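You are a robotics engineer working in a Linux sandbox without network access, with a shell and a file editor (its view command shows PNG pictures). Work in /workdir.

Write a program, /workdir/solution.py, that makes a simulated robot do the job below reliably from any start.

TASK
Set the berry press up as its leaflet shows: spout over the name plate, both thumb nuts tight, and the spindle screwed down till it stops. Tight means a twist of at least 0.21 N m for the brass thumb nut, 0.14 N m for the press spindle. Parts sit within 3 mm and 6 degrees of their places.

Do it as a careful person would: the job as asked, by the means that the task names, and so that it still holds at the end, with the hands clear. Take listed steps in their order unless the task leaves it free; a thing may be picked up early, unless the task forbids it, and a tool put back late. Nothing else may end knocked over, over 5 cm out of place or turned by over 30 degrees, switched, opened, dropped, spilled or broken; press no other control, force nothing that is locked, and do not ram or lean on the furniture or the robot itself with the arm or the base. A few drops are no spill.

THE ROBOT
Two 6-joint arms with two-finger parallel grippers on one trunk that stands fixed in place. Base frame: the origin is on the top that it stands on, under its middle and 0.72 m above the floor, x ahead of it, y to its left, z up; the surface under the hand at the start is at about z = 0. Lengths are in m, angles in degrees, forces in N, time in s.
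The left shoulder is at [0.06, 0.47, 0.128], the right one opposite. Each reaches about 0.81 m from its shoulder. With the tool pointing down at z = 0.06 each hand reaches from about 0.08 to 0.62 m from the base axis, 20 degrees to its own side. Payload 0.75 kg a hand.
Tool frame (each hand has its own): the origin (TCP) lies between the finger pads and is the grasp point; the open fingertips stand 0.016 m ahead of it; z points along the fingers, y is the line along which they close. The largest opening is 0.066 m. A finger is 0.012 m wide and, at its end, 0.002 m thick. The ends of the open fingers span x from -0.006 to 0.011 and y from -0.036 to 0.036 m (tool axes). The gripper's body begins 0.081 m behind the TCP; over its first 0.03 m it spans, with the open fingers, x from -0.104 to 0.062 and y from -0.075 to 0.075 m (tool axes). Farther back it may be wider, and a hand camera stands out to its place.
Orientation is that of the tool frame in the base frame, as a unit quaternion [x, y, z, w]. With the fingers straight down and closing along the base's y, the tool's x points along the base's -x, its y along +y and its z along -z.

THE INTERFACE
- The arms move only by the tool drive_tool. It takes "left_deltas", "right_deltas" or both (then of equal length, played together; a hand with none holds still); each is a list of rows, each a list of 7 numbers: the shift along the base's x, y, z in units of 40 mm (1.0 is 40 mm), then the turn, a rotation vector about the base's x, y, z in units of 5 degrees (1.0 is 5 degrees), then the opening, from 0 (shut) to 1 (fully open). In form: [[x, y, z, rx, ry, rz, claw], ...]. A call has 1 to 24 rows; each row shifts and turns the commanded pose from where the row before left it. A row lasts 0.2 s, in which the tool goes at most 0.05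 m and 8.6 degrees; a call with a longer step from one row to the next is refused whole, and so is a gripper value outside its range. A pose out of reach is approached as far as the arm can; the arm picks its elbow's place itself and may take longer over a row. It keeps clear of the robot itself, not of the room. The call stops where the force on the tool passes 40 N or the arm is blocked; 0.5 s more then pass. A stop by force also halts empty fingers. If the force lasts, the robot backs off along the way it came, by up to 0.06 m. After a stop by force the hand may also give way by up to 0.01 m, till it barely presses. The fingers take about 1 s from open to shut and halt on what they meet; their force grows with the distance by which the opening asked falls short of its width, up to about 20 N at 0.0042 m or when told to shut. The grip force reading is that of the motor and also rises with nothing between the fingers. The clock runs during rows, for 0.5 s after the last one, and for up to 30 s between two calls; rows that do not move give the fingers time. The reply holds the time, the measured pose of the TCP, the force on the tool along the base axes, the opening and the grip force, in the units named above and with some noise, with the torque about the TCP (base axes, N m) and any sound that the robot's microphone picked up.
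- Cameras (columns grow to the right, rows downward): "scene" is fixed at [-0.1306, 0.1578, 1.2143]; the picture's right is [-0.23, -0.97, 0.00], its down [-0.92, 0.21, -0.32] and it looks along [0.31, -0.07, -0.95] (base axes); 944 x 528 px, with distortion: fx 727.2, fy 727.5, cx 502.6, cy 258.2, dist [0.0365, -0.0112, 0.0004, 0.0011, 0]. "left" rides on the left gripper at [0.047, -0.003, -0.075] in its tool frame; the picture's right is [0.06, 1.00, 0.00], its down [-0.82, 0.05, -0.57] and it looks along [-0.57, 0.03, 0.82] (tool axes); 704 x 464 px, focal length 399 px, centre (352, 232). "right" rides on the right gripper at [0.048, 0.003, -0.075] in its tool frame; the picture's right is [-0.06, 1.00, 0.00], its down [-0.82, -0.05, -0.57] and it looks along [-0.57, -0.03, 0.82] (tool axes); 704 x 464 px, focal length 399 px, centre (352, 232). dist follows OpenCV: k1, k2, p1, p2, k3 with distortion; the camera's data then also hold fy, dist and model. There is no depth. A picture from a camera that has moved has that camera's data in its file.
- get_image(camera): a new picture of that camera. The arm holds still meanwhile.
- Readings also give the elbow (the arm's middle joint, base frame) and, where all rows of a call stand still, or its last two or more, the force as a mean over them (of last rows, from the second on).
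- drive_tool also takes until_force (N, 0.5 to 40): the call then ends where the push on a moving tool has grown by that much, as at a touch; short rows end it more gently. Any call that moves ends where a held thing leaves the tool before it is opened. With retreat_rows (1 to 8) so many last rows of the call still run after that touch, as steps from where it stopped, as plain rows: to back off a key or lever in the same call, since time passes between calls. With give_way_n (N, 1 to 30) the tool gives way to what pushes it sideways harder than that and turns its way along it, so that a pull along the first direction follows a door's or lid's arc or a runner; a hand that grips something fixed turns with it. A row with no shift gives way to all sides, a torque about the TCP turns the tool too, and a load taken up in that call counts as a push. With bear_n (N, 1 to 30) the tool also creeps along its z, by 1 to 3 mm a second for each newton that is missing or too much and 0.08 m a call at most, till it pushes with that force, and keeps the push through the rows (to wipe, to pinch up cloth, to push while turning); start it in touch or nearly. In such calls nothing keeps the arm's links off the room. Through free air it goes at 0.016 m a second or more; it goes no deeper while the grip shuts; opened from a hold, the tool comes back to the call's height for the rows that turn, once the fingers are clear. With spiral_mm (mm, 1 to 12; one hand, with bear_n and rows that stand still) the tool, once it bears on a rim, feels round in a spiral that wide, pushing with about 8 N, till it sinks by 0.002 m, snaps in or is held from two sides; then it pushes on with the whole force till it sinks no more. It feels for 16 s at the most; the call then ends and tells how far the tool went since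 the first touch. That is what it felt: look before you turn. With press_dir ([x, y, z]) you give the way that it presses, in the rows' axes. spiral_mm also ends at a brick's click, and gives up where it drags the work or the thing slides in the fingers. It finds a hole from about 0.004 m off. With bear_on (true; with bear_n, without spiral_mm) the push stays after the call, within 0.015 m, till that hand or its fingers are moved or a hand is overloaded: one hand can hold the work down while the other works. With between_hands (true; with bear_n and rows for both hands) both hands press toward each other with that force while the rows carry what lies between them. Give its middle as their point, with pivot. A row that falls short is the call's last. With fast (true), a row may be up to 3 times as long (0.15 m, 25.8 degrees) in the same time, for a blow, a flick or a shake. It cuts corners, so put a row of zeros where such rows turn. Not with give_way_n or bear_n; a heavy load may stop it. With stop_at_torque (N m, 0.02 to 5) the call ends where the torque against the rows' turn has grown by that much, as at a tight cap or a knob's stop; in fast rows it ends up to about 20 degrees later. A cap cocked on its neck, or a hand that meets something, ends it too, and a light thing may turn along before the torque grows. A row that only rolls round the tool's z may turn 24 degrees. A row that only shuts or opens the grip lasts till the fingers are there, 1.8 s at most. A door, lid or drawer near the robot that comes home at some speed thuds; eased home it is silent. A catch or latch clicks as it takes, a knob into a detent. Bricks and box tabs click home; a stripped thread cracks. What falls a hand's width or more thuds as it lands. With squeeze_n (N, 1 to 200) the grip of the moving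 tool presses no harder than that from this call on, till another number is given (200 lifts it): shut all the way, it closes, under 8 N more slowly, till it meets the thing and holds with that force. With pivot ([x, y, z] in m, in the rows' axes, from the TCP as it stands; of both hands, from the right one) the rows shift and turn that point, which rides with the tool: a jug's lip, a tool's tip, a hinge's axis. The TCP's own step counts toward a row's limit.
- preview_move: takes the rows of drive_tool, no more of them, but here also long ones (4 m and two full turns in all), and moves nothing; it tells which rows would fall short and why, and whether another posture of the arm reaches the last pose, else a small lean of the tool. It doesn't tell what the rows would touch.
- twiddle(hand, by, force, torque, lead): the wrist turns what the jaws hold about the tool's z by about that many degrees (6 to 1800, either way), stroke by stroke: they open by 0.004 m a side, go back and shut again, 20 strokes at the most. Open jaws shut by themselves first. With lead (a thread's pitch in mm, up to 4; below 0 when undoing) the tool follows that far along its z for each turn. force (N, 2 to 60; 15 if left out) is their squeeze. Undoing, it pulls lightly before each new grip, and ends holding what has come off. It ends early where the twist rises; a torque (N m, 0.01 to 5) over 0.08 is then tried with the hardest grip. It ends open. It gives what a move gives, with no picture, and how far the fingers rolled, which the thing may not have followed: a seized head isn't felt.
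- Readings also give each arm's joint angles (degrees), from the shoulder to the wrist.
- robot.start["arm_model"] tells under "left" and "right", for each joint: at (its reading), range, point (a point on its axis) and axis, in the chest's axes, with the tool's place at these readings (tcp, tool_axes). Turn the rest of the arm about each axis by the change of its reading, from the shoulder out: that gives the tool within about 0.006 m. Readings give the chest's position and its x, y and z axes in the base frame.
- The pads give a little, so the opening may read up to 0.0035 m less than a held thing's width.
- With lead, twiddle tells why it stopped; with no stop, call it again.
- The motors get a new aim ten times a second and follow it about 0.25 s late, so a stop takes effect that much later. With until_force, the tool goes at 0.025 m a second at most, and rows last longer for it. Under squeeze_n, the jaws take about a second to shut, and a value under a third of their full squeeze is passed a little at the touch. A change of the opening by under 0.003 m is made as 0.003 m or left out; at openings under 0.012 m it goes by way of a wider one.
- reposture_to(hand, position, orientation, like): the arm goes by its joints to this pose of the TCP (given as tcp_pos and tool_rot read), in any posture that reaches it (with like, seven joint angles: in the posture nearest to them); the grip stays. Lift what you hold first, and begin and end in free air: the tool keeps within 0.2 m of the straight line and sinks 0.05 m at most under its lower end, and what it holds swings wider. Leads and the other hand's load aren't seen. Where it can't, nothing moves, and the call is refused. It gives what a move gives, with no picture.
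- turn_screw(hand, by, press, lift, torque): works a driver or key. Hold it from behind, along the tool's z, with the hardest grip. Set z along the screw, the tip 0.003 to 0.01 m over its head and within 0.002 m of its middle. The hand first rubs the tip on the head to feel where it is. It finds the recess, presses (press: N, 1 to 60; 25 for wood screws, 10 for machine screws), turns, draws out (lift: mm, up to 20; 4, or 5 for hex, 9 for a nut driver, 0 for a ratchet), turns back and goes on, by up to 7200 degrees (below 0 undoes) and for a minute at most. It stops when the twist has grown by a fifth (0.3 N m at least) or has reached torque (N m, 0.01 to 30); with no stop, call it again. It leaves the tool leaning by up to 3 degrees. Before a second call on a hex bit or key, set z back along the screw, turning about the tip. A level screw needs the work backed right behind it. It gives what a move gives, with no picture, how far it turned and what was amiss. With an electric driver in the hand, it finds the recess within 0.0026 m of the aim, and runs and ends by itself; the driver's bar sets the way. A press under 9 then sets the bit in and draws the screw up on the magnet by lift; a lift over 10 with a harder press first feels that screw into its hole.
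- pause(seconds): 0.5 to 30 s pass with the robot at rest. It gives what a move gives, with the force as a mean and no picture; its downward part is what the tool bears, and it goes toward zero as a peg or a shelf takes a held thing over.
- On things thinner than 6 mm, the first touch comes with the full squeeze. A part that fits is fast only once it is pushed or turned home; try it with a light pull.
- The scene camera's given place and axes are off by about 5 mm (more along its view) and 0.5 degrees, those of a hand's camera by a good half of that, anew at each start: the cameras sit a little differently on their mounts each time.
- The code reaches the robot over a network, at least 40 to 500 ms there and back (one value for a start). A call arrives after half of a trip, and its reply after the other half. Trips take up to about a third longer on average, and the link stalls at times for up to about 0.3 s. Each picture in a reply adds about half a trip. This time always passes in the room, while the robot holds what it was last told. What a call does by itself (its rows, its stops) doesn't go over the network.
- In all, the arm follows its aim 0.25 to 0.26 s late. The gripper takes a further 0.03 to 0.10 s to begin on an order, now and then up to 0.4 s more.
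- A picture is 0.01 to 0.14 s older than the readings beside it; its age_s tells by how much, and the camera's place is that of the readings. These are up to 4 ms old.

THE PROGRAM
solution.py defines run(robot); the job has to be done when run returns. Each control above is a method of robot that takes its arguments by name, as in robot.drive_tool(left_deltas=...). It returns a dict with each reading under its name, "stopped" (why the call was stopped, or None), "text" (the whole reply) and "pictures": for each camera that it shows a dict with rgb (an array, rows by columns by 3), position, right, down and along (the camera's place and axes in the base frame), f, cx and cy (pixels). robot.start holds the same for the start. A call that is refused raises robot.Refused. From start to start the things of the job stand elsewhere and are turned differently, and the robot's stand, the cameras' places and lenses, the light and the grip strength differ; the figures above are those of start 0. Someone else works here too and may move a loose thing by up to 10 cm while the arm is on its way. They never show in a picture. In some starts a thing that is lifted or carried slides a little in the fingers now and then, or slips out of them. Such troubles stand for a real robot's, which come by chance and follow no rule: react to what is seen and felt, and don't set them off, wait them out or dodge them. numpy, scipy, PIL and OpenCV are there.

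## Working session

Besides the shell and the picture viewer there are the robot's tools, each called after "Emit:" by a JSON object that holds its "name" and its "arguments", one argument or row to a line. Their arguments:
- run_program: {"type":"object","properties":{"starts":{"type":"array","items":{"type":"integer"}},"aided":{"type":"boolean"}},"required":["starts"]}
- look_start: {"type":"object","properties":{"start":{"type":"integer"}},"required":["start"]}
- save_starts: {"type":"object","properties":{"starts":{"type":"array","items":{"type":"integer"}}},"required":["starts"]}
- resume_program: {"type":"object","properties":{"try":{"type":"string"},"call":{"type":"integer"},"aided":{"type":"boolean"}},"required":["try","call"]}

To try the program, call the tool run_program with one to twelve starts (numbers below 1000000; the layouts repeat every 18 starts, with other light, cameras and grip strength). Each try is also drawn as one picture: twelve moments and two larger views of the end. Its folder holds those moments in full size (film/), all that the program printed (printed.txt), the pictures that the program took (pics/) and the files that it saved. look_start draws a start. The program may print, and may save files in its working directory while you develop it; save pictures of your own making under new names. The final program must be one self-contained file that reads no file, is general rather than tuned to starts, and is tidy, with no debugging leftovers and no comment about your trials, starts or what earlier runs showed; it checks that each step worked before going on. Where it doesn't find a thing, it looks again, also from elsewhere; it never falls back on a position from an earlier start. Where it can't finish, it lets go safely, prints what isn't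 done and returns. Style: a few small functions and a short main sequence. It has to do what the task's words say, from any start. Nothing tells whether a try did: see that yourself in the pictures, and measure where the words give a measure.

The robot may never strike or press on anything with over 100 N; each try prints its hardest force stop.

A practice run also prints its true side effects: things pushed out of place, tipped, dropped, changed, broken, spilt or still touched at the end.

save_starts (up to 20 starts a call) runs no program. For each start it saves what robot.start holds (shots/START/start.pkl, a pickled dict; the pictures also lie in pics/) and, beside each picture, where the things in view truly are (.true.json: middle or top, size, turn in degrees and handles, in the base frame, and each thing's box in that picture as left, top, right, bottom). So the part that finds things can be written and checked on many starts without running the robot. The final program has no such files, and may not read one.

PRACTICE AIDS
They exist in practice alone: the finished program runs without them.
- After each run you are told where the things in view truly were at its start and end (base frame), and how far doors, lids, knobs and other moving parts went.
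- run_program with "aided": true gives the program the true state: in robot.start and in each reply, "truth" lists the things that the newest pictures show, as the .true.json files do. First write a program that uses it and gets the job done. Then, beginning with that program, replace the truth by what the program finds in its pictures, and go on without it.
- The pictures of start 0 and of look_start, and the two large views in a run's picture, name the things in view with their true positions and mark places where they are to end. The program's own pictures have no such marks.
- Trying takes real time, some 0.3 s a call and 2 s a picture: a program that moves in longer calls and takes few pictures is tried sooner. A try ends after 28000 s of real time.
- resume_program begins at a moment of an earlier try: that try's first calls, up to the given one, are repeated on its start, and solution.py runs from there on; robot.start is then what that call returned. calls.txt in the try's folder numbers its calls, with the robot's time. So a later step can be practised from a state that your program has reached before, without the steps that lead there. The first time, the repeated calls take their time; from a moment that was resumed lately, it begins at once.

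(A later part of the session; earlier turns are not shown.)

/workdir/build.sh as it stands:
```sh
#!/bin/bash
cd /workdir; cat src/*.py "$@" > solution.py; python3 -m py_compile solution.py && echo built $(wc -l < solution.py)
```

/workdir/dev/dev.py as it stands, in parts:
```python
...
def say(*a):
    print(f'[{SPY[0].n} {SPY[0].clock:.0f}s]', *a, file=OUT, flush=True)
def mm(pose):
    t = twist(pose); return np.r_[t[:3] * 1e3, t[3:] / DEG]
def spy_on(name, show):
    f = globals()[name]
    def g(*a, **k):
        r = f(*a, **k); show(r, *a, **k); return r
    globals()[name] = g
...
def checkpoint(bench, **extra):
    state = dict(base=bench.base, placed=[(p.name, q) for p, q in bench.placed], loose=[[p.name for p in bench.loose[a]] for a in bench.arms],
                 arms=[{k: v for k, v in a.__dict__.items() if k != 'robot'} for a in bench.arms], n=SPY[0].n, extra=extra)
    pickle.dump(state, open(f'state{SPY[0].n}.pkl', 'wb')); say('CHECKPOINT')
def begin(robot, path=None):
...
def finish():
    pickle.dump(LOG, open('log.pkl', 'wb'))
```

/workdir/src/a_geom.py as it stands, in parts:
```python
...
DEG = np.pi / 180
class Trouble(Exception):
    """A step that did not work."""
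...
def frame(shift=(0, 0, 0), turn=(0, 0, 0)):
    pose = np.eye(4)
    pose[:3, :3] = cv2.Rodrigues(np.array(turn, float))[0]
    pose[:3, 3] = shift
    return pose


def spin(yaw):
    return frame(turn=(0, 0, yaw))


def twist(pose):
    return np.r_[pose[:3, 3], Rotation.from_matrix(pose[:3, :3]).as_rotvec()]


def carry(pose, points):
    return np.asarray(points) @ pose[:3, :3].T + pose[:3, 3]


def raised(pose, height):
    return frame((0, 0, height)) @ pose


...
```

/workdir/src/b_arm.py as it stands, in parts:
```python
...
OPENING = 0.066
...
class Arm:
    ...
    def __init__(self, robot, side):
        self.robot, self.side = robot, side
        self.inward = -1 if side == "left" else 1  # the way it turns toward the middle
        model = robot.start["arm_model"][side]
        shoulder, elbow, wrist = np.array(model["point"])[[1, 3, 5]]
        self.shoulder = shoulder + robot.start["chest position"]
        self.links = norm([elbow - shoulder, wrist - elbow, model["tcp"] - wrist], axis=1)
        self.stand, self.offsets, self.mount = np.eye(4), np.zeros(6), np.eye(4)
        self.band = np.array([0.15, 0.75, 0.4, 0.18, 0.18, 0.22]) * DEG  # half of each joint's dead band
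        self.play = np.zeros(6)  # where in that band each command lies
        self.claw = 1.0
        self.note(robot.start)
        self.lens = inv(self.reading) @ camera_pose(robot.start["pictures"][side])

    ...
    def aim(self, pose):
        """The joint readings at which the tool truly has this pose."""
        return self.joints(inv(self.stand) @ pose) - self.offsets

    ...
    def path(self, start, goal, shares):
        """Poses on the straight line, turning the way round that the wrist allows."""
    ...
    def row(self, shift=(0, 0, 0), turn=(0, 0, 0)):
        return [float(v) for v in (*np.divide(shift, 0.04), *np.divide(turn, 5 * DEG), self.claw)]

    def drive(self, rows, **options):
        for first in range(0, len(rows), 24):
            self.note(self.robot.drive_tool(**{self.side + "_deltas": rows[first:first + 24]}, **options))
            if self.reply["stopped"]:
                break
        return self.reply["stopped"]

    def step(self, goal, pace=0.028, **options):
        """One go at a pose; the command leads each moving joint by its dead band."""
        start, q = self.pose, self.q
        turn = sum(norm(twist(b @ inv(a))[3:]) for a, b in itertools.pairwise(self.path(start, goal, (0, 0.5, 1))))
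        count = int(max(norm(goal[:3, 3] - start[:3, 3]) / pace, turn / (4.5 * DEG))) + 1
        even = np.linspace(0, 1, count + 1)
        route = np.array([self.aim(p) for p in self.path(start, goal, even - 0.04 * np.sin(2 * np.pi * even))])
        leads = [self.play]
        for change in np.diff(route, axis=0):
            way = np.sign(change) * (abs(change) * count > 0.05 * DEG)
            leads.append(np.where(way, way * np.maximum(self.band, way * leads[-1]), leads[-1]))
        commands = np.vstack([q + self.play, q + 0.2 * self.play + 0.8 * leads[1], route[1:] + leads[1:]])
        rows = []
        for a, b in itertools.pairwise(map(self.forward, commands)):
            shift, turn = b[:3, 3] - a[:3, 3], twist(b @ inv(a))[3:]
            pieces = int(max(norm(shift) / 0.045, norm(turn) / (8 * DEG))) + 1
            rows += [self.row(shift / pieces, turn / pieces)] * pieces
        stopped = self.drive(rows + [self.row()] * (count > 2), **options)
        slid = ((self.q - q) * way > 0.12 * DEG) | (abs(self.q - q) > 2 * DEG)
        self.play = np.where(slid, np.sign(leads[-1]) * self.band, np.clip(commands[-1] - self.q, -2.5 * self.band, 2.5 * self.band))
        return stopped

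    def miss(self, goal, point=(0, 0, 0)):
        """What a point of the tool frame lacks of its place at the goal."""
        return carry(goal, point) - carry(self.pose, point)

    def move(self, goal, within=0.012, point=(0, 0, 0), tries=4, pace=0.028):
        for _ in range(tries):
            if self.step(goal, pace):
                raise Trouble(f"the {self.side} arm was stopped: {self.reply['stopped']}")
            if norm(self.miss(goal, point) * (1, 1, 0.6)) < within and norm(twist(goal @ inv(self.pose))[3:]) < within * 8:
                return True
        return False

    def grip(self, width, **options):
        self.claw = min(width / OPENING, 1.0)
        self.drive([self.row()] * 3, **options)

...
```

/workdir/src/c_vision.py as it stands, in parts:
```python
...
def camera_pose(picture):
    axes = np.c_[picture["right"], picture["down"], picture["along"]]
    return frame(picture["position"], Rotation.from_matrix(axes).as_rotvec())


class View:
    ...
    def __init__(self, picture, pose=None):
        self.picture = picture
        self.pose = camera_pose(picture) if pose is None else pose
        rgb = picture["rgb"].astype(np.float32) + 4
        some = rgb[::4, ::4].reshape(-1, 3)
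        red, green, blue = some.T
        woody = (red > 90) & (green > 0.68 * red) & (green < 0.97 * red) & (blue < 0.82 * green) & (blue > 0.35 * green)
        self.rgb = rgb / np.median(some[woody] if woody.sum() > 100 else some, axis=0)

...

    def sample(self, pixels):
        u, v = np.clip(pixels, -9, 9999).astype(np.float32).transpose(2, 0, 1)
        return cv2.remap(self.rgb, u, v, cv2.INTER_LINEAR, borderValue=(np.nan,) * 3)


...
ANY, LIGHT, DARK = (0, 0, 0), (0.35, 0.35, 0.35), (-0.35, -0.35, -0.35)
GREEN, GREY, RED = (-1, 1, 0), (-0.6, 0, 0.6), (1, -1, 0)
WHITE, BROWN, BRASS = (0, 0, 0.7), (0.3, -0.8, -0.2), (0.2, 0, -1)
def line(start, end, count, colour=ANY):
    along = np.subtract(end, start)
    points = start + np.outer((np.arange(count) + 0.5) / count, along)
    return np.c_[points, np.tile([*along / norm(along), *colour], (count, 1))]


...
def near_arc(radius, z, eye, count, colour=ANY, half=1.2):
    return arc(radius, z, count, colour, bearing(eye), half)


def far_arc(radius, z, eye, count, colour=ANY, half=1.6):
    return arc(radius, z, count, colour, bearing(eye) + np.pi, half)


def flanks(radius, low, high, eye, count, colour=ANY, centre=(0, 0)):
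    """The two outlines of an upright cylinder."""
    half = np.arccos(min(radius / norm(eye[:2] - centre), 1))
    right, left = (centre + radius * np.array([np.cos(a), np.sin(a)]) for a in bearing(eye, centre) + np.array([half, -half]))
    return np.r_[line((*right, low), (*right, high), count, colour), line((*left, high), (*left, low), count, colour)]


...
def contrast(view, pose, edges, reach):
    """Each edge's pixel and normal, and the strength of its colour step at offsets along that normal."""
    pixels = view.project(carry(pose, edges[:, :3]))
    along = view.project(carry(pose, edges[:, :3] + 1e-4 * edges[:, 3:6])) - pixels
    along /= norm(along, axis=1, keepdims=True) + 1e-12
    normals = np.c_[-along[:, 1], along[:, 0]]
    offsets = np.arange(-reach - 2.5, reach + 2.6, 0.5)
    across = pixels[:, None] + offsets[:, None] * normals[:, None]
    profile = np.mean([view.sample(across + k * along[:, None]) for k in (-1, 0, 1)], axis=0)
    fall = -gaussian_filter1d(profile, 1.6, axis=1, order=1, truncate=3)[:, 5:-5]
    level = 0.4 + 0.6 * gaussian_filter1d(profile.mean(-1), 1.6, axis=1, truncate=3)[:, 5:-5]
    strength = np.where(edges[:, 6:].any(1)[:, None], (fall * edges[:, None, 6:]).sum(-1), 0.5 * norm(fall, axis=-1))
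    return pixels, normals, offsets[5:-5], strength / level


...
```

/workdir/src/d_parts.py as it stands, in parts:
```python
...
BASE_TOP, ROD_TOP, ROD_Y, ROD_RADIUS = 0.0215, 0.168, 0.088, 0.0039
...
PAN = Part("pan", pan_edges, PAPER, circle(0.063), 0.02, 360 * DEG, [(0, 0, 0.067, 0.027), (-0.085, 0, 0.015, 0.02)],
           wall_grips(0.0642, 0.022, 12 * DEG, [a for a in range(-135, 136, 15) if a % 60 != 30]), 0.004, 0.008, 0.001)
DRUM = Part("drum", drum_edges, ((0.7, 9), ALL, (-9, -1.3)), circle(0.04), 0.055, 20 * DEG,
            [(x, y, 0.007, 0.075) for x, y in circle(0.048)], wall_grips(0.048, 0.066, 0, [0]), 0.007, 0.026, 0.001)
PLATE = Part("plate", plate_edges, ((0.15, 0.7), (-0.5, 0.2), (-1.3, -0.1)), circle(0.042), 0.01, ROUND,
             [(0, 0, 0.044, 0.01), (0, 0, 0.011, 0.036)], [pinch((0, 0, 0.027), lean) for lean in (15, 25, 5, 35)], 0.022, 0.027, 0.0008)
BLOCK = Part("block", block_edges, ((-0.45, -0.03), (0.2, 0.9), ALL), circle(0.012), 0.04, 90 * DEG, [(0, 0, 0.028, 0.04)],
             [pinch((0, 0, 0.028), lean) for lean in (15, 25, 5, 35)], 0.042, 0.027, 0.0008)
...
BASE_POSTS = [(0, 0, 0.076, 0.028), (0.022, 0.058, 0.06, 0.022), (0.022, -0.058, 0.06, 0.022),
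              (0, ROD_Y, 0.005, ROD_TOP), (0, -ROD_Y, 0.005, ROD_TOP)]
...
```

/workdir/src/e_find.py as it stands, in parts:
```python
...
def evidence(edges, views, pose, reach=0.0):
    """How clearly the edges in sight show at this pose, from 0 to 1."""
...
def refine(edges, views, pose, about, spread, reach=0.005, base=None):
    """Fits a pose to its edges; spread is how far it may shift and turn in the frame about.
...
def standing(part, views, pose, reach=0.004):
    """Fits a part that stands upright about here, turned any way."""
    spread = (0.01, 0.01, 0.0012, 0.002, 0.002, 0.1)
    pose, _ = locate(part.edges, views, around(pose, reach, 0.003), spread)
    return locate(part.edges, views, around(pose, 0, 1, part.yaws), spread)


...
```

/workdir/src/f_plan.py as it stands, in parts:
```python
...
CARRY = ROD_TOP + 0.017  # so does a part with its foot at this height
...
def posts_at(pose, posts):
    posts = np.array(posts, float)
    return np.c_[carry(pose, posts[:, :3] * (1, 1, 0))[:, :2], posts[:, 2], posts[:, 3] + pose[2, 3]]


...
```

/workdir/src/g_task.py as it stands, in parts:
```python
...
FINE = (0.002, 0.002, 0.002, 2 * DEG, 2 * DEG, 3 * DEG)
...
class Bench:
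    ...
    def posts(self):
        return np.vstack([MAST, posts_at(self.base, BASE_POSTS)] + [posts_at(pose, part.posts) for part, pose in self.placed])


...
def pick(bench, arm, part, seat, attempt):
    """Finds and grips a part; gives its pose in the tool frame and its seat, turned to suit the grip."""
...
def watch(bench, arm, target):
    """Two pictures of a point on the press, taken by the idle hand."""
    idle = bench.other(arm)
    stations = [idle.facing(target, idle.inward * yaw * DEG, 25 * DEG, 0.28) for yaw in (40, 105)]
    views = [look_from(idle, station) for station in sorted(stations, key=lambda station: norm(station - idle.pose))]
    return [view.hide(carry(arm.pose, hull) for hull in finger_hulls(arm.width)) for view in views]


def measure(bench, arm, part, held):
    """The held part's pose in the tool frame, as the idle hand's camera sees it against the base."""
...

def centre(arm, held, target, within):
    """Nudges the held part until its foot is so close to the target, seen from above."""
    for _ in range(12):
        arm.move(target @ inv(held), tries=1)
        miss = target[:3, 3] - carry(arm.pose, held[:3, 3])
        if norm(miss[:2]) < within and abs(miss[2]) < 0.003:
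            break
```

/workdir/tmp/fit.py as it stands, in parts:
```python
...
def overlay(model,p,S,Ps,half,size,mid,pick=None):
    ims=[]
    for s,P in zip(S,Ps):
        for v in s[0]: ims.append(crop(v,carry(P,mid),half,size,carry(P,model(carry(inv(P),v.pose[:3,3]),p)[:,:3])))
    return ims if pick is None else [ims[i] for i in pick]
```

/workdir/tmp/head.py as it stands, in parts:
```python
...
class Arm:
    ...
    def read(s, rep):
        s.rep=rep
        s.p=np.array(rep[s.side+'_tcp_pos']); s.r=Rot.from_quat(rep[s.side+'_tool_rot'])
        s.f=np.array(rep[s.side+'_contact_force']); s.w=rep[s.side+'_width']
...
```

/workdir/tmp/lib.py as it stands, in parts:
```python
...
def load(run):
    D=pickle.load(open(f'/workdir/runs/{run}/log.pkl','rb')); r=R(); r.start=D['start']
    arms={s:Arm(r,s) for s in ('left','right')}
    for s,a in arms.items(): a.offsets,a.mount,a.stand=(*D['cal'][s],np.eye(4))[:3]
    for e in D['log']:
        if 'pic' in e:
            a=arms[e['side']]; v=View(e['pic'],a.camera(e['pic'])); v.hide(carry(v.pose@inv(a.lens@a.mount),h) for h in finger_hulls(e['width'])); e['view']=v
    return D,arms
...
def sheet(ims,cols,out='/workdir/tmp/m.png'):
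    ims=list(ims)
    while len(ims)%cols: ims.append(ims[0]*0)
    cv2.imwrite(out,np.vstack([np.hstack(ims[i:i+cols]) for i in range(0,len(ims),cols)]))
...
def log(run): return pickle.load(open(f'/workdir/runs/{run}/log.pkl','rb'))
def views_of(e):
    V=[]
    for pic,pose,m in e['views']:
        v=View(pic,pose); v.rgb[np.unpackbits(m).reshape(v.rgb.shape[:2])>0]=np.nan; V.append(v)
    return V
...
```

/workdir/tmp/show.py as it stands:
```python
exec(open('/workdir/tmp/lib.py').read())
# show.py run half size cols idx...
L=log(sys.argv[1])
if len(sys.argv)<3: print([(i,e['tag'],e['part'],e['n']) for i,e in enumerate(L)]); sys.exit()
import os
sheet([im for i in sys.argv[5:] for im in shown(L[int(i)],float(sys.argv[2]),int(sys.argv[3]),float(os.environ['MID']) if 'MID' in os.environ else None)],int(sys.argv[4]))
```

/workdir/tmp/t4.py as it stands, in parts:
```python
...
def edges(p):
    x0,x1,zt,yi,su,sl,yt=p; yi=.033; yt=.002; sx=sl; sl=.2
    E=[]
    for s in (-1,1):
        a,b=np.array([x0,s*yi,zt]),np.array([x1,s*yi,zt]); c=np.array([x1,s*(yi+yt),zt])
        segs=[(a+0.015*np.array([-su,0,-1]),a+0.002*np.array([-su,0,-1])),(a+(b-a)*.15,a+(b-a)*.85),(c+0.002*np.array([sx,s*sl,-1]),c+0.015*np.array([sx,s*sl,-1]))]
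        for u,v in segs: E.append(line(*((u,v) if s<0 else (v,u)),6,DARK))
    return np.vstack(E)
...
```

```bash
cd /workdir && cat > tmp/k1.py <<'E'
import pickle,numpy as np,sys
D=np.array(pickle.load(open(f'runs/{sys.argv[1]}/data.pkl','rb')))
for a in range(2):
  for j in range(6):
    c,q,t=D[a,:,0,j],D[a,:,1,j],D[a,:,2,j]; l=c-q
    k,b=np.polyfit(l,t,1); r=(t-k*l-b)/k*180/np.pi
    dq=np.diff(q)*180/np.pi; L=(t/k*180/np.pi)[1:]; big=abs(dq)>.3*(1 if j else .4)
    up,dn=L[big&(dq>0)],L[big&(dq<0)]; st=L[abs(dq)<.08]
    print(a,j,f'k {k:.1f} resid {r.std():.3f}deg | after move + {up.mean():.2f}±{up.std():.2f} (n{len(up)}) - {dn.mean():.2f}±{dn.std():.2f} | stuck range',np.percentile(st,[0,100]).round(2) if len(st) else '')
E
python3 tmp/k1.py 018_start0
```

```text
0 0 k -64.7 resid 0.329deg | after move + 0.12±0.36 (n15) - -0.11±0.20 | stuck range [-0.88  0.53]
0 1 k -21.8 resid 1.449deg | after move + -0.89±0.91 (n6) - -3.82±1.11 | stuck range [-5.72  0.52]
0 2 k -72.6 resid 0.720deg | after move + 0.35±0.32 (n23) - -1.36±0.35 | stuck range [-1.3   0.66]
0 3 k -4.9 resid 1.854deg | after move + -2.67±1.65 (n19) - -2.92±1.87 | stuck range [-5.76 -0.51]
0 4 k -43.2 resid 0.913deg | after move + 0.14±0.96 (n17) - 0.33±0.91 | stuck range [-0.42  0.96]
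0 5 k 0.0 resid 87.241deg | after move + 63.84±84.73 (n20) - 114.76±94.40 | stuck range [-21.63 192.8 ]
1 0 k -2.7 resid 5.653deg | after move + 0.11±5.55 (n20) - -2.82±5.64 | stuck range [-11.78  10.67]
1 1 k -20.0 resid 1.092deg | after move + 0.64±0.96 (n12) - -1.30±1.10 | stuck range [-2.47  2.81]
1 2 k -94.6 resid 0.304deg | after move + 0.48±0.22 (n13) - -0.61±0.25 | stuck range [-1.    0.73]
1 3 k -9.9 resid 0.794deg | after move + 0.24±0.80 (n24) - 0.11±0.94 | stuck range [-0.9   1.32]
1 4 k -28.9 resid 0.882deg | after move + 0.24±0.98 (n19) - -0.43±0.95 | stuck range [-0.02  0.22]
1 5 k -0.5 resid 2.890deg | after move + 0.19±3.57 (n20) - -0.00±2.41 | stuck range [-4.25  3.41]
```

```bash
cd /workdir && cat > tmp/k1.py <<'E'
import pickle,numpy as np,sys
np.set_printoptions(precision=2,suppress=True,linewidth=220)
D=np.array(pickle.load(open(f'runs/{sys.argv[1]}/data.pkl','rb')))
for a in range(2):
  for j in range(6):
    c,q,t=D[a,:,0,j]*180/np.pi,D[a,:,1,j]*180/np.pi,D[a,:,2,j]; L=(c-q)[1:]
    dq=np.diff(q); big=abs(dq)>.3*(1 if j else .4)
    up,dn=L[big&(dq>0)],L[big&(dq<0)]; st=L[abs(dq)<.08]; T=t[1:]
    print(a,j,f'after move + {up.mean():.2f}±{up.std():.2f} (n{len(up)}) - {dn.mean():.2f}±{dn.std():.2f} half {(up.mean()-dn.mean())/2:.2f}| stuck',np.percentile(st,[0,100]).round(2) if len(st) else '', f'torque + {T[big&(dq>0)].mean():.2f}±{T[big&(dq>0)].std():.2f} - {T[big&(dq<0)].mean():.2f}±{T[big&(dq<0)].std():.2f}')
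l=(D[1,:,0]-D[1,:,1])*180/np.pi
print(l[:30,1]); print(D[1,:30,2,1]); print(np.diff(D[1,:31,1,1])*57.3)
E
python3 tmp/k1.py 018_start0
```

```text
0 0 after move + 0.06±0.05 (n15) - -0.20±0.10 half 0.13| stuck [-0.37  0.15] torque + -0.14±0.41 - 0.12±0.23
0 1 after move + 2.60±0.18 (n6) - 0.14±0.23 half 1.23| stuck [-0.23  2.9 ] torque + 0.34±0.35 - 1.46±0.42
0 2 after move + 1.12±0.46 (n23) - 0.66±0.41 half 0.23| stuck [0.32 1.56] torque + -0.45±0.40 - 1.72±0.44
0 3 after move + -0.30±0.16 (n19) - -0.68±0.19 half 0.19| stuck [-0.98 -0.24] torque + 0.23±0.14 - 0.25±0.16
0 4 after move + -0.50±0.29 (n17) - -0.76±0.35 half 0.13| stuck [-0.74 -0.03] torque + -0.11±0.73 - -0.25±0.69
0 5 after move + 0.61±0.18 (n20) - 0.48±0.26 half 0.07| stuck [0.29 0.94] torque + 0.02±0.02 - 0.03±0.03
1 0 after move + -0.19±0.13 (n20) - -0.46±0.11 half 0.14| stuck [-0.81 -0.  ] torque + -0.01±0.26 - 0.13±0.27
1 1 after move + -0.12±0.23 (n12) - -1.86±0.18 half 0.87| stuck [-1.98  0.27] torque + -0.22±0.33 - 0.45±0.38
1 2 after move + 0.07±0.24 (n13) - -0.77±0.17 half 0.42| stuck [-0.99 -0.06] torque + -0.79±0.36 - 1.01±0.41
1 3 after move + 0.21±0.15 (n24) - -0.02±0.15 half 0.12| stuck [-0.22  0.25] torque + -0.04±0.14 - -0.02±0.16
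1 4 after move + 0.30±0.20 (n19) - -0.14±0.19 half 0.22| stuck [-0.25 -0.2 ] torque + -0.12±0.49 - 0.22±0.48
1 5 after move + -0.24±0.26 (n20) - -0.40±0.25 half 0.08| stuck [-0.84 -0.21] torque + -0.00±0.03 - 0.00±0.02
[ 0.08 -1.58  0.18 -1.04 -0.15 -0.72 -2.08 -2.07 -0.11 -0.01 -2.04  0.1  -0.61 -0.11 -0.11 -0.21 -1.71 -0.69 -0.01 -0.14 -0.97 -1.75 -0.88  0.02 -1.39 -1.33 -0.25 -1.54  0.21 -1.  ]
[-0.49  0.04 -0.14  0.47 -0.32 -0.51  0.52  0.7  -0.55 -0.29  0.59  0.06 -0.55 -0.5  -0.18 -0.32  0.86 -0.    0.68 -0.98  0.37  0.5   0.43 -0.07  0.18  0.18  0.17  1.11 -0.72  0.68]
[ 0.08  0.47 -0.06  0.68  0.32 -1.33 -0.34  0.36  0.91 -0.41 -0.01  0.01 -0.06  0.59  0.11 -0.32 -0.02  0.03 -0.04  0.04  0.02  0.03  0.02 -0.03  0.07 -0.04 -1.76  0.14  0.06 -0.08]
```

```bash
cd /workdir && python3 - <<'E'
p='src/b_arm.py'; s=open(p).read()
s=s.replace("""        self.band = np.array([0.15, 0.75, 0.4, 0.18, 0.18, 0.22]) * DEG  # half of each joint's dead band
        self.play = np.zeros(6)  # where in that band each command lies
""","""        self.play = np.zeros(6)  # how far each joint's command lies from the middle of its dead band
""")
old=s[s.index("    def step("):s.index("    def miss(")]
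new='''    def follow(self, commands, **options):
        """Moves the command through these joint angles."""
        rows = []
        for a, b in itertools.pairwise(map(self.forward, commands)):
            shift, turn = b[:3, 3] - a[:3, 3], twist(b @ inv(a))[3:]
            pieces = int(max(norm(shift) / 0.045, norm(turn) / (8 * DEG))) + 1
            rows += [self.row(shift / pieces, turn / pieces)] * pieces
        return self.drive(rows + [self.row()] * (len(rows) > 3), **options)

    def step(self, goal, pace=0.028, **options):
        """One go at a pose; the command leads each moving joint by its dead band."""
        start, q = self.pose, self.q
        turn = sum(norm(twist(b @ inv(a))[3:]) for a, b in itertools.pairwise(self.path(start, goal, (0, 0.5, 1))))
        count = int(max(norm(goal[:3, 3] - start[:3, 3]) / pace, turn / (4.5 * DEG))) + 1
        even = np.linspace(0, 1, count + 1)
        route = np.array([self.aim(p) for p in self.path(start, goal, even - 0.04 * np.sin(2 * np.pi * even))])
        band = np.array([0.14, 0.6 + norm(goal[:2, 3] - self.shoulder[:2]), 0.35, 0.15, 0.17, 0.12]) * DEG
        leads = [self.play]
        for change in np.diff(route, axis=0):
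            way = np.sign(change) * (abs(change) * count > 0.05 * DEG)
            leads.append(np.where(way, way * np.clip(way * leads[-1], band, band + 0.6 * DEG), leads[-1]))
        commands = np.vstack([q + self.play, q + 0.2 * self.play + 0.8 * leads[1], route[1:] + leads[1:]])
        stopped = self.follow(commands, **options)
        slid = ((self.q - q) * way > np.maximum(0.12 * DEG, 0.5 * abs(route[-1] - q))) | (abs(self.q - q) > 2 * DEG)
        self.play = np.zeros(6) if stopped else np.where(slid, np.sign(leads[-1]) * band, commands[-1] - self.q)
        return stopped

    def relax(self):
        self.follow([self.q + self.play, self.q])
        self.play = np.zeros(6)

'''
s=s.replace(old,new); open(p,'w').write(s)
p='src/g_task.py'; s=open(p).read()
old=s[s.index("def centre("):]
new='''def offset(arm, held, seat):
    """Where the held part's foot is, seen from its seat."""
    return carry(inv(seat) @ arm.pose, held[:3, 3])


def lift(arm, height):
    """Straight up, in short steps at first."""
    start = arm.pose
    for rise in (0.008, 0.018, 0.03):
        arm.move(raised(start, min(rise, height)), tries=1)
    arm.move(raised(start, height))


def lower(arm, part, held, seat):
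    """Down in short steps until the part sinks no more."""
    stalls = 0
    while stalls < 2:
        height = offset(arm, held, seat)[2]
        stride = 0.007 if abs(height - part.entry) < 0.015 or height < 0.02 else 0.014
        arm.move(raised(seat, max(height - stride, -0.008)) @ inv(held), tries=1)
        stalls = stalls + 1 if offset(arm, held, seat)[2] > height - 0.001 else 0
    arm.relax()


def set_down(bench, arm, part, held, seat):
    floor = max(CARRY - seat[2, 3], part.entry + 0.017)
    lift(arm, floor - offset(arm, held, seat)[2])
    arm.move(raised(seat, floor) @ inv(held))
    held, _ = measure(bench, arm, part, held)
    for _ in range(4):
        arm.move(raised(seat, part.entry + 0.022) @ inv(held), 0.003)
        arm.move(raised(seat, part.entry + 0.012) @ inv(held), tries=1)
        held, _ = measure(bench, arm, part, held)
        lower(arm, part, held, seat)
        held, _ = measure(bench, arm, part, held)
        if offset(arm, held, seat)[2] < 0.004:
            return held
        lift(arm, part.entry + 0.015 - offset(arm, held, seat)[2])
    raise Trouble(f"the {part.name} does not go home")


def let_go(arm, part):
    arm.grip(part.width + 0.018)
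    lift(arm, 0.05)
    arm.grip(OPENING)


def fit(bench, arm, part, seat):
    held, seat = pick(bench, arm, part, seat, 0)
    held = set_down(bench, arm, part, held, seat)
    pose = arm.pose @ held
    let_go(arm, part)
    views = watch(bench, arm, seat[:3, 3])
    pose = refine(part.edges, views, pose, pose, np.array(FINE), 0.004, bench.base)
    bench.loose[arm].remove(part)
    bench.placed.append((part, pose))
    return pose


'''
s=s.replace(old,new); open(p,'w').write(s)
E
cat >> dev/dev.py <<'E'
def _lower(arm, part, held, seat, lower=lower):
    trace = []; step = arm.step
    def traced(*a, **k):
        r = step(*a, **k); trace.append('(%.1f %.1f %.1f)' % tuple(offset(arm, held, seat) * 1e3)); return r
    arm.step = traced
    try: return lower(arm, part, held, seat)
    finally:
        del arm.step; say('lower', ' '.join(trace))
lower = _lower
spy_on('pick', lambda r, bench, arm, *a: say('gripped', arm.width))
spy_on('fit', lambda r, bench, arm, part, *a: (say('PLACED', part.name, mm(inv(bench.base) @ r)), checkpoint(bench)))
E
cat > dev/e1.py <<'E'
def run(robot):
    bench, X = begin(robot, '/workdir/runs/009_start0/state37.pkl')
    try:
        arm = bench.left
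        def at(z, y=0): return bench.base @ frame((0, y, z))
        fit(bench, arm, PAN, at(BASE_TOP))
        fit(bench, arm, DRUM, at(0.0245))
        fit(bench, arm, PLATE, at(0.0725))
        fit(bench, arm, BLOCK, at(0.082))
    finally:
        finish()
E
./build.sh dev/dev.py dev/e1.py
```

```text
built 1004
```

Emit:
{"name": "resume_program", "arguments": {
  "try": "009_start0",
  "call": 37
}}

```text
start 0: the program crashed; ended at 427 s after 274 calls; force stops 0; side effects: bp plate is still touched; picture: runs/019_start0/film.png
truly, at the start (base frame, m): juice pan middle [0.17, 0.199, 0.013], turned -102.0 degrees; slatted press drum middle [0.213, 0.406, 0.038], turned -96.0 degrees; pressing plate middle [0.386, 0.297, 0.018], turned -108.0 degrees; pressure block middle [0.355, 0.16, 0.02], turned -90.0 degrees; red yoke middle [0.181, -0.3, 0.012], turned -96.0 degrees; oak column middle [0.325, -0.305, 0.082], turned -99.0 degrees; oak column middle [0.316, -0.365, 0.082], turned -99.0 degrees; press spindle middle [0.303, -0.449, 0.047], turned -99.0 degrees; brass thumb nut middle [0.274, -0.213, 0.008], turned -94.0 degrees; brass thumb nut middle [0.369, -0.23, 0.008], turned -120.0 degrees; carousel leaflet middle [0.485, -0.46, 0.133], turned 85.0 degrees; spindle holder middle [0.314, -0.38, 0.023], turned -99.0 degrees; press leaflet middle [0.572, 0.376, 0.133], turned -95.0 degrees
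truly, at the end (base frame, m): juice pan middle [0.235, -0.019, 0.037], turned -97.0 degrees; slatted press drum middle [0.25, -0.023, 0.066], turned -151.0 degrees; pressing plate middle [0.251, -0.023, 0.137], turned -126.0 degrees; pressure block middle [0.355, 0.16, 0.02], turned -90.0 degrees; red yoke middle [0.181, -0.3, 0.012], turned -96.0 degrees; oak column middle [0.325, -0.305, 0.082], turned -99.0 degrees; oak column middle [0.316, -0.365, 0.082], turned -99.0 degrees; press spindle middle [0.303, -0.449, 0.047], turned -99.0 degrees; brass thumb nut middle [0.274, -0.213, 0.008], turned -94.0 degrees; brass thumb nut middle [0.369, -0.23, 0.008], turned -120.0 degrees; spindle holder middle [0.314, -0.38, 0.023], turned -99.0 degrees; carousel leaflet middle [0.485, -0.46, 0.133], turned 85.0 degrees; sheep turntable middle [0.682, -0.255, 0.084], turned 85.0 degrees
Traceback (most recent call last):
  File "solution.py", line 1001, in run
    fit(bench, arm, PLATE, at(0.0725))
    ~~~^^^^^^^^^^^^^^^^^^^^^^^^^^^^^^^
  File "solution.py", line 951, in g
    r = f(*a, **k); show(r, *a, **k); return r
  File "solution.py", line 914, in fit
    held = set_down(bench, arm, part, held, seat)
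  File "solution.py", line 903, in set_down
    raise Trouble(f"the {part.name} does not go home")
<run_path>.Trouble: the plate does not go home
```

```bash
cd /workdir && cat runs/019_start0/dev.txt
```

```text
[45 70s] survey [('pan', [184.0, 195.0]), ('drum', [216.0, 403.0]), ('plate', [389.0, 291.0]), ('block', [353.0, 157.0])]
[48 80s] plan pan 1.51 tilt 19 yaws -88 -81
[51 84s] pre-grasp [ 0.3 -0.1 -0.5  0.1 -0.2  0. ] 0.71
[58 92s] gripped 0.0027
[67 107s] measure pan moved [ 1.6  0.5 -0.5 -5.2 -0.9 -4.1] at [  4.9  -4.2 168.9   2.2  -3.8   5.1] 0.92
[77 122s] measure pan moved [-0.2  0.1  1.1 -0.   0.2 -0.1] at [ 0.2 -1.3 42.3 -0.1  0.   0.3] 0.92
[83 128s] lower (0.3 -0.2 12.8) (0.1 0.7 6.0) (-0.2 0.7 1.1) (0.5 -1.7 0.8) (1.3 -2.8 -0.1)
[91 140s] measure pan moved [-0.3 -0.3 -1.4  0.4  1.7 -0. ] at [ 0.7 -1.5 23.3  0.5  0.1 -0.5] 0.84
[105 160s] PLACED pan [ 0.9 -1.1 22.1  0.3 -0.2 -0.5]
[105 160s] CHECKPOINT
[114 175s] survey [('drum', [216.0, 403.0]), ('plate', [389.0, 291.0]), ('block', [354.0, 156.0])]
[117 181s] plan drum 0.12 tilt 15 yaws -18 -76
[120 184s] pre-grasp [ 0.4  0.3 -1.  -0.1 -0.  -1.5] 0.63
[125 191s] gripped 0.0054
[135 208s] measure drum moved [ 0.3 -2.1 -0.6  1.2 -0.9  0.3] at [  -3.7   -0.2  168.2   -2.1    2.1 -160.4] 0.87
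[145 221s] measure drum moved [ 0.4 -3.1 -0.1 -0.1  0.2  0.2] at [  -3.    -0.4   61.6    0.2   -0.  -160.6] 0.81
[154 231s] lower (-0.3 -1.4 34.1) (0.7 0.5 27.9) (-1.0 -0.9 21.8) (-1.1 -1.7 14.5) (-0.3 0.7 8.2) (2.5 0.6 2.9) (1.1 2.5 2.7) (0.8 2.9 2.9)
[162 242s] measure drum moved [-0.6  2.3  0.2 -0.3  1.1 -1.1] at [   2.    -1.3   27.5    0.1    0.1 -158.7] 0.84
[176 262s] PLACED drum [   1.5   -2.1   27.1   -0.2   -0.4 -158.8]
[176 262s] CHECKPOINT
[185 276s] survey [('plate', [389.0, 291.0]), ('block', [354.0, 156.0])]
[188 282s] plan plate 0.67 tilt 15 yaws -28 -51
[191 285s] pre-grasp [-0.1 -0.3 -0.1  0.1 -0.1 -0. ] 0.74
[195 290s] gripped 0.0207
[205 307s] measure plate moved [-1.5 -1.1 -0.6 -0.6 -0.5  0. ] at [  0.6  -1.8 176.6   1.4  -0.3 -44.7] 0.78
[211 315s] measure plate moved [-1.4 -0.8  4.6 -6.1  2.3  1.6] at [  1.6   1.4 107.    6.7  -0.4 -44.8] 0.68
[221 325s] lower (1.2 -0.9 34.0) (-0.9 1.5 25.1) (-0.0 2.8 19.8) (0.0 1.7 14.6) (1.3 -0.2 8.1) (2.3 -1.2 4.8) (1.1 -2.0 1.5) (1.0 -2.1 1.3) (1.1 -2.1 1.3)
[228 334s] measure plate moved [-3.7  0.3 -2.8  0.7 -3.4 -0.2] at [  2.1  -4.7  77.8  -2.5  -3.3 -45.6] 0.38
[239 346s] measure plate moved [ 5.2 -1.   2.7 -4.3  0.8  1. ] at [ -3.4   3.6 109.5   4.3  -0.9 -45. ] 0.6
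[248 356s] lower (1.2 2.2 29.0) (-0.2 -1.3 22.8) (-1.2 1.0 12.7) (-0.9 -0.4 6.7) (1.0 -0.8 5.7) (2.1 -1.5 4.6) (2.3 -1.6 4.6) (2.2 -1.6 4.5)
[255 364s] measure plate moved [-6.1  0.9 -3.1 -2.7 -5.7  0.3] at [  8.2  -6.1  81.5  -0.2  -7.3 -43.8] 0.46
[266 377s] measure plate moved [ 6.8  1.6  1.4  2.7  5.8 -0.6] at [ -6.5   6.4 109.4  -0.4   6.3 -46.2] 0.64
[274 385s] lower (0.2 1.1 28.8) (0.4 0.3 23.4) (-1.4 0.1 14.0) (-1.1 0.1 7.4) (2.6 0.2 6.0) (3.8 -0.1 5.8) (3.4 -0.3 5.5)
[281 394s] measure plate moved [-2.3  2.9 -3.5 -0.3 -1.  -0.4] at [  5.9  -1.6  81.6  -0.9  -2.2 -44.7] 0.51
[292 406s] measure plate moved [ 6.1  1.5  5.6 -0.7  2.7 -0. ] at [ -5.1   3.9 106.7   1.6   2.4 -45.3] 0.6
[300 414s] lower (-0.5 2.2 28.4) (-0.3 -0.8 21.1) (0.8 -1.2 17.3) (0.2 0.6 11.9) (0.7 2.8 5.4) (1.5 2.5 5.0) (1.9 2.5 4.6)
[307 423s] measure plate moved [-0.  -0.8 -5.4 -0.2 -6.4  0. ] at [  4.7  -0.9  82.4  -3.2  -6.4 -43.4] 0.54
```

```bash
cd /workdir && python3 tmp/show.py 019_start0 && python3 tmp/show.py 019_start0 .07 350 4 6 7 9 11 12 13
```

```text
[(0, 'pre', 'pan', 51), (1, 'gauge', 'pan', 67), (2, 'gauge', 'pan', 77), (3, 'gauge', 'pan', 91), (4, 'gauge', 'pan', 105), (5, 'pre', 'drum', 120), (6, 'gauge', 'drum', 135), (7, 'gauge', 'drum', 145), (8, 'gauge', 'drum', 162), (9, 'gauge', 'drum', 176), (10, 'pre', 'plate', 191), (11, 'gauge', 'plate', 205), (12, 'gauge', 'plate', 211), (13, 'gauge', 'plate', 228), (14, 'gauge', 'plate', 239), (15, 'gauge', 'plate', 255), (16, 'gauge', 'plate', 266), (17, 'gauge', 'plate', 281), (18, 'gauge', 'plate', 292), (19, 'gauge', 'plate', 307)]
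```

View /workdir/tmp/m.png

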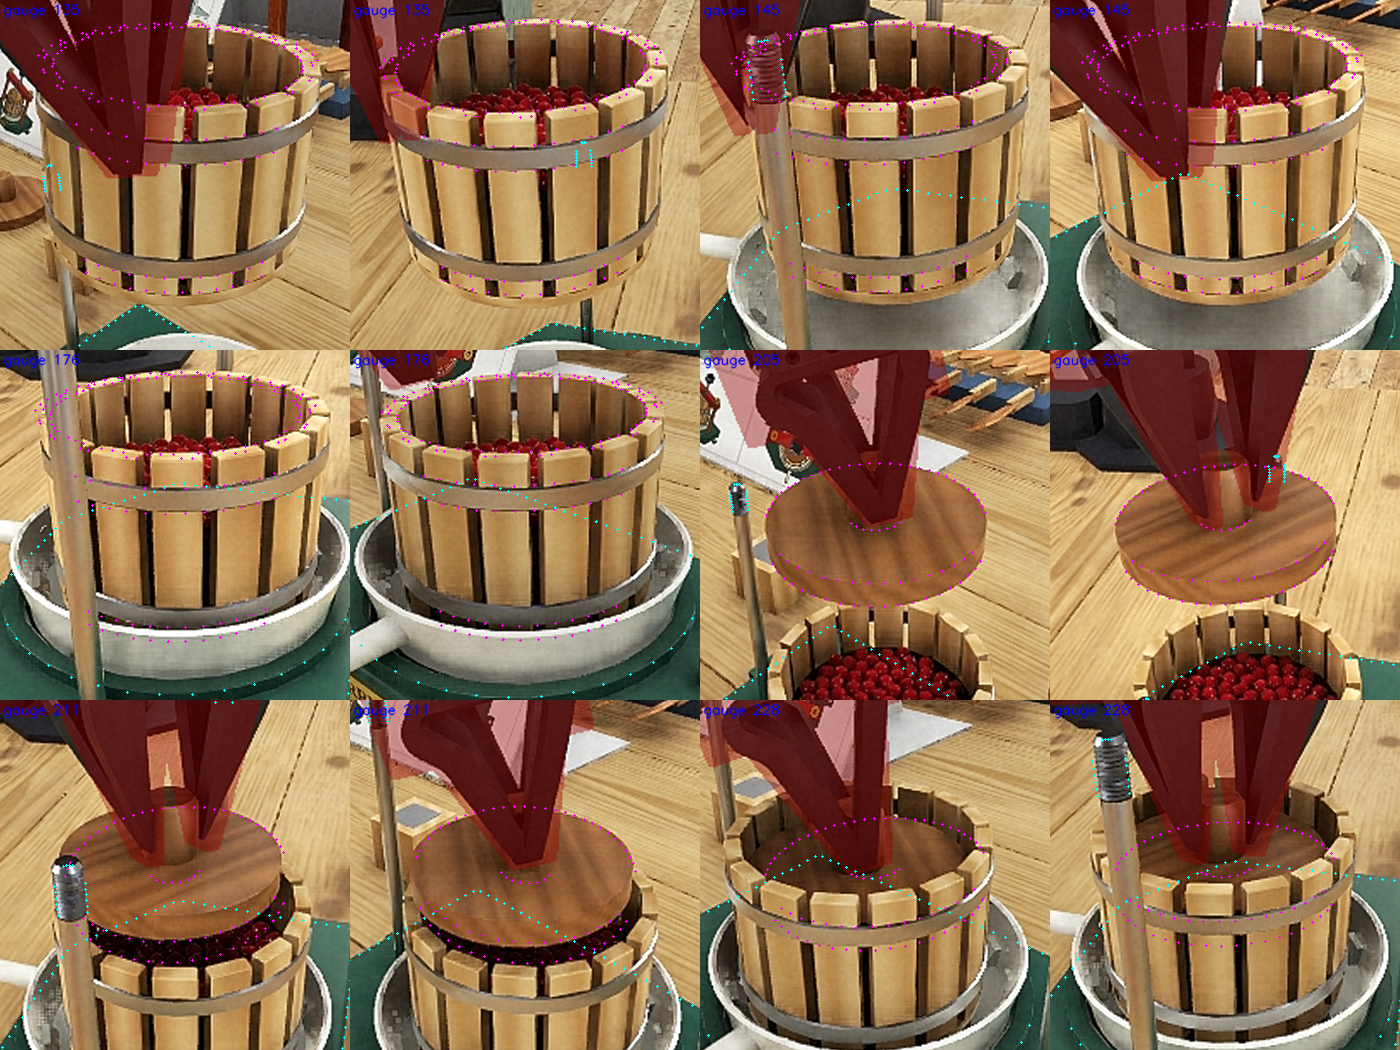

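```bash
cd /workdir && python3 - <<'E'
p='src/c_vision.py'; s=open(p).read()
s=s.replace("""        self.pose = camera_pose(picture) if pose is None else pose
""","""        self.pose = camera_pose(picture) if pose is None else pose
        self.posts = np.zeros((0, 4))  # upright cylinders that block the view: x, y, radius, top
""")
s=s.replace("""    def sample(self""",'''    def screened(self, points):
        """Which points lie behind a post."""
        ray = self.pose[:3, 3] - points
        ray /= norm(ray[:, :2], axis=1, keepdims=True)
        toward = self.posts[:, :2] - points[:, None, :2]
        along = (toward * ray[:, None, :2]).sum(-1)
        half = np.sqrt(np.maximum(self.posts[:, 2] ** 2 - (toward ** 2).sum(-1) + along ** 2, 0))
        height = points[:, 2:] + np.maximum(along - half, 0.012) * ray[:, 2:]
        return ((half > 0) & (along + half > 0.012) & (height < self.posts[:, 3])).any(1)

    def sample(self''')
s=s.replace("""    return pixels, normals, offsets[5:-5], strength / level""","""    strength[view.screened(carry(pose, edges[:, :3]))] = np.nan
    return pixels, normals, offsets[5:-5], strength / level""")
open(p,'w').write(s)
E
./build.sh
cat > tmp/t10.py <<'E'
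exec(open('/workdir/tmp/fit.py').read())
L=log('019_start0'); base=L[1]['base']; rods=posts_at(base,BASE_POSTS[-2:])
def drum(eye,p):
    Ro,w,Ri,Rt,Rh,h1,h2,h3,h4=p
    slats=[spin(k*20*DEG) for k in range(18)]
    facing=[s for s in slats if s[:2,0]@(eye[:2]-.05*s[:2,0])>.55*norm(eye)]
    sides=[line(*carry(s,[(Ro,sd*w,.02),(Ro,sd*w,.055)][::sd]),3,LIGHT) for s in facing for sd in(-1,1)]
    ends=[line(*carry(s,[(0.046,sd*0.0068,.075),(0.05,sd*0.0068,.075)][::-sd]),1,LIGHT) for s in slats for sd in(-1,1)]
    rims=[line(*carry(s,[(Ri,-0.006,0.075),(Ri,0.006,0.075)]),2,DARK) for s in slats]
    hoops=[near_arc(Rh,z,eye,14,c,1.0) for z,c in ((h1,WHITE),(h2,GREY),(h3,WHITE),(h4,GREY))]
    for h in hoops[::2]: h[:,6:]=-np.array(GREY)
    return np.vstack(sides+ends+rims+hoops+[far_arc(Rt,.075,eye,24)])
S=[]
for i in (6,7,8,9):
    V=views_of(L[i])
    for v in V: v.posts=np.r_[rods,posts_at(L[4]['pose'],PAN.posts)]
    S.append((V,L[i]['pose']))
S.append((views_of(L[5]),L[5]['pose']))
p,Ps=fit(drum,[.051,.007,.0447,.0512,.0522,.067,.0585,.0155,.0095],S)
for P,s in zip(Ps,S): print(mm(inv(base)@P),mm(inv(s[1])@P))
ims=overlay(drum,p,S,Ps,.065,460,(0,0,.04),[1,2,8])
def plate(eye,p):
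    R,t,r,h,Rb,rt=p
    return np.r_[far_arc(R,t,eye,30,BROWN),near_arc(Rb,0,eye,24),near_arc(R,t,eye,16,LIGHT,1.),near_arc(r,t,eye,8,DARK),flanks(r,t+.004,h-.002,eye,5),near_arc(rt,h,eye,8,LIGHT),far_arc(rt,h,eye,8)]
S=[(views_of(L[11]),L[11]['pose']),(views_of(L[10]),L[10]['pose'])]
for run in('007_start0','007_start15','008_start2','008_start5'):
    D=load(run)[0]; e=[e for e in D['log'] if e['tag']=='close' and 'plate' in e['thing']['name']][0]; t=e['thing']
    P,_=standing(PLATE,[e['view']],frame((*t['centre'][:2],0)),.009); S.append(([e['view']],P))
p,Ps=fit(plate,[.0435,.0098,.0108,.036,.0435,.0105],S)
sheet(ims+overlay(plate,p,S,Ps,.055,460,(0,0,.015),[1,2,3]),3)
E
python3 tmp/t10.py
```

```text
built 935
dims [52.65  4.41 45.49 51.39 52.59 66.79 59.17 13.59  8.98] n 735 inl 0.51
[  -3.4    0.4  168.2   -2.     2.  -159.9] [-0.5 -0.5 -0.1  0.1  0.1  0.4]
[  -2.8    0.4   61.4   -0.2   -0.2 -159.4] [-0.5 -0.7 -0.2  0.1 -0.3  1.2]
[   2.8   -0.6   26.9   -0.    -0.6 -158.2] [-1.  -0.4 -0.6  0.4 -0.1  0.5]
[   2.2   -0.9   26.6   -0.    -0.6 -158.1] [-1.1 -0.9 -0.4  0.2  0.1  0.8]
[ -71.1  420.9   -2.8    0.1   -0.6 -104.7] [-0.5  0.7 -1.2  0.4 -0.1 -1.3]
dims [43.43 10.3  10.84 34.49 43.12  9.22] n 561 inl 0.84
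```

View /workdir/tmp/m.png

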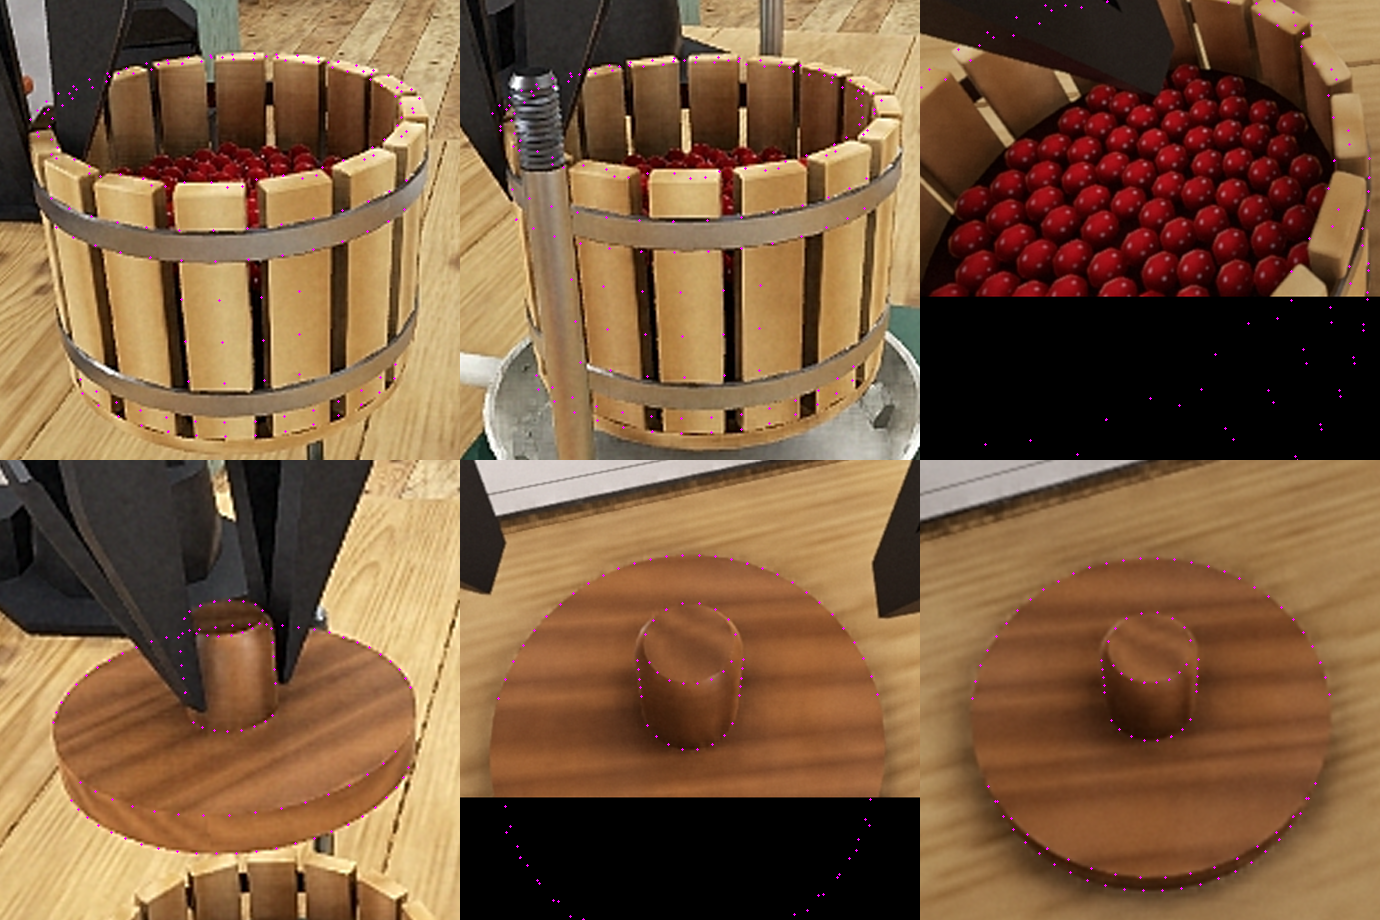

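```bash
cd /workdir && python3 - <<'E'
s=open('tmp/t10.py').read()
s=s[:s.index("p,Ps=fit(drum")]+'''
p0=[.051,.007,.0447,.0512,.0522,.067,.0595,.0165,.009]
for k,(V,P) in enumerate(S):
    ev=[evidence(lambda e:drum(e,p0),V,P@spin(y*DEG),.001) for y in range(-10,10,2)]; print(np.round(ev,2))
    S[k]=(V,P@spin((-10+2*np.argmax(ev))*DEG))
p,Ps=fit(drum,p0,S,.001,reaches=(5,4,3,2.5,2.5))
for P,s in zip(Ps,S): print(mm(inv(base)@P),mm(inv(s[1])@P))
sheet(overlay(drum,p,S,Ps,.06,690,(0,0,.04),[1,6]),2)
'''
open('tmp/t10.py','w').write(s)
E
python3 tmp/t10.py
```

```text
[0.58 0.59 0.61 0.61 0.63 0.59 0.61 0.64 0.62 0.58]
[0.56 0.53 0.57 0.6  0.58 0.55 0.53 0.54 0.55 0.57]
[0.6  0.58 0.61 0.6  0.61 0.59 0.61 0.64 0.61 0.62]
[0.63 0.64 0.67 0.66 0.63 0.63 0.64 0.65 0.65 0.65]
[0.54 0.56 0.55 0.54 0.56 0.56 0.51 0.51 0.53 0.55]
dims [52.8   7.29 45.08 51.35 52.39 66.95 59.15 13.9   8.91] n 758 inl 0.54
[  -3.1    0.6  168.2   -2.1    2.2 -157.5] [-0.9 -0.6 -0.1 -0.  -0.  -1.1]
[  -4.7   -0.9   62.2   -1.1    0.1 -163.7] [ 1.8  0.   0.6 -0.2 -0.9  1. ]
[   3.    -0.7   27.    -0.1   -0.2 -155.4] [-1.1 -0.2 -0.4  0.2 -0.1 -0.7]
[   0.7   -2.8   27.3   -0.6   -0.7 -164.5] [ 1.   0.4  0.2  0.2 -0.3  0.3]
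[ -70.5  420.5   -2.1    1.2   -1.7 -111.4] [-0.4  1.4 -0.5  1.7  0.2 -0. ]
```

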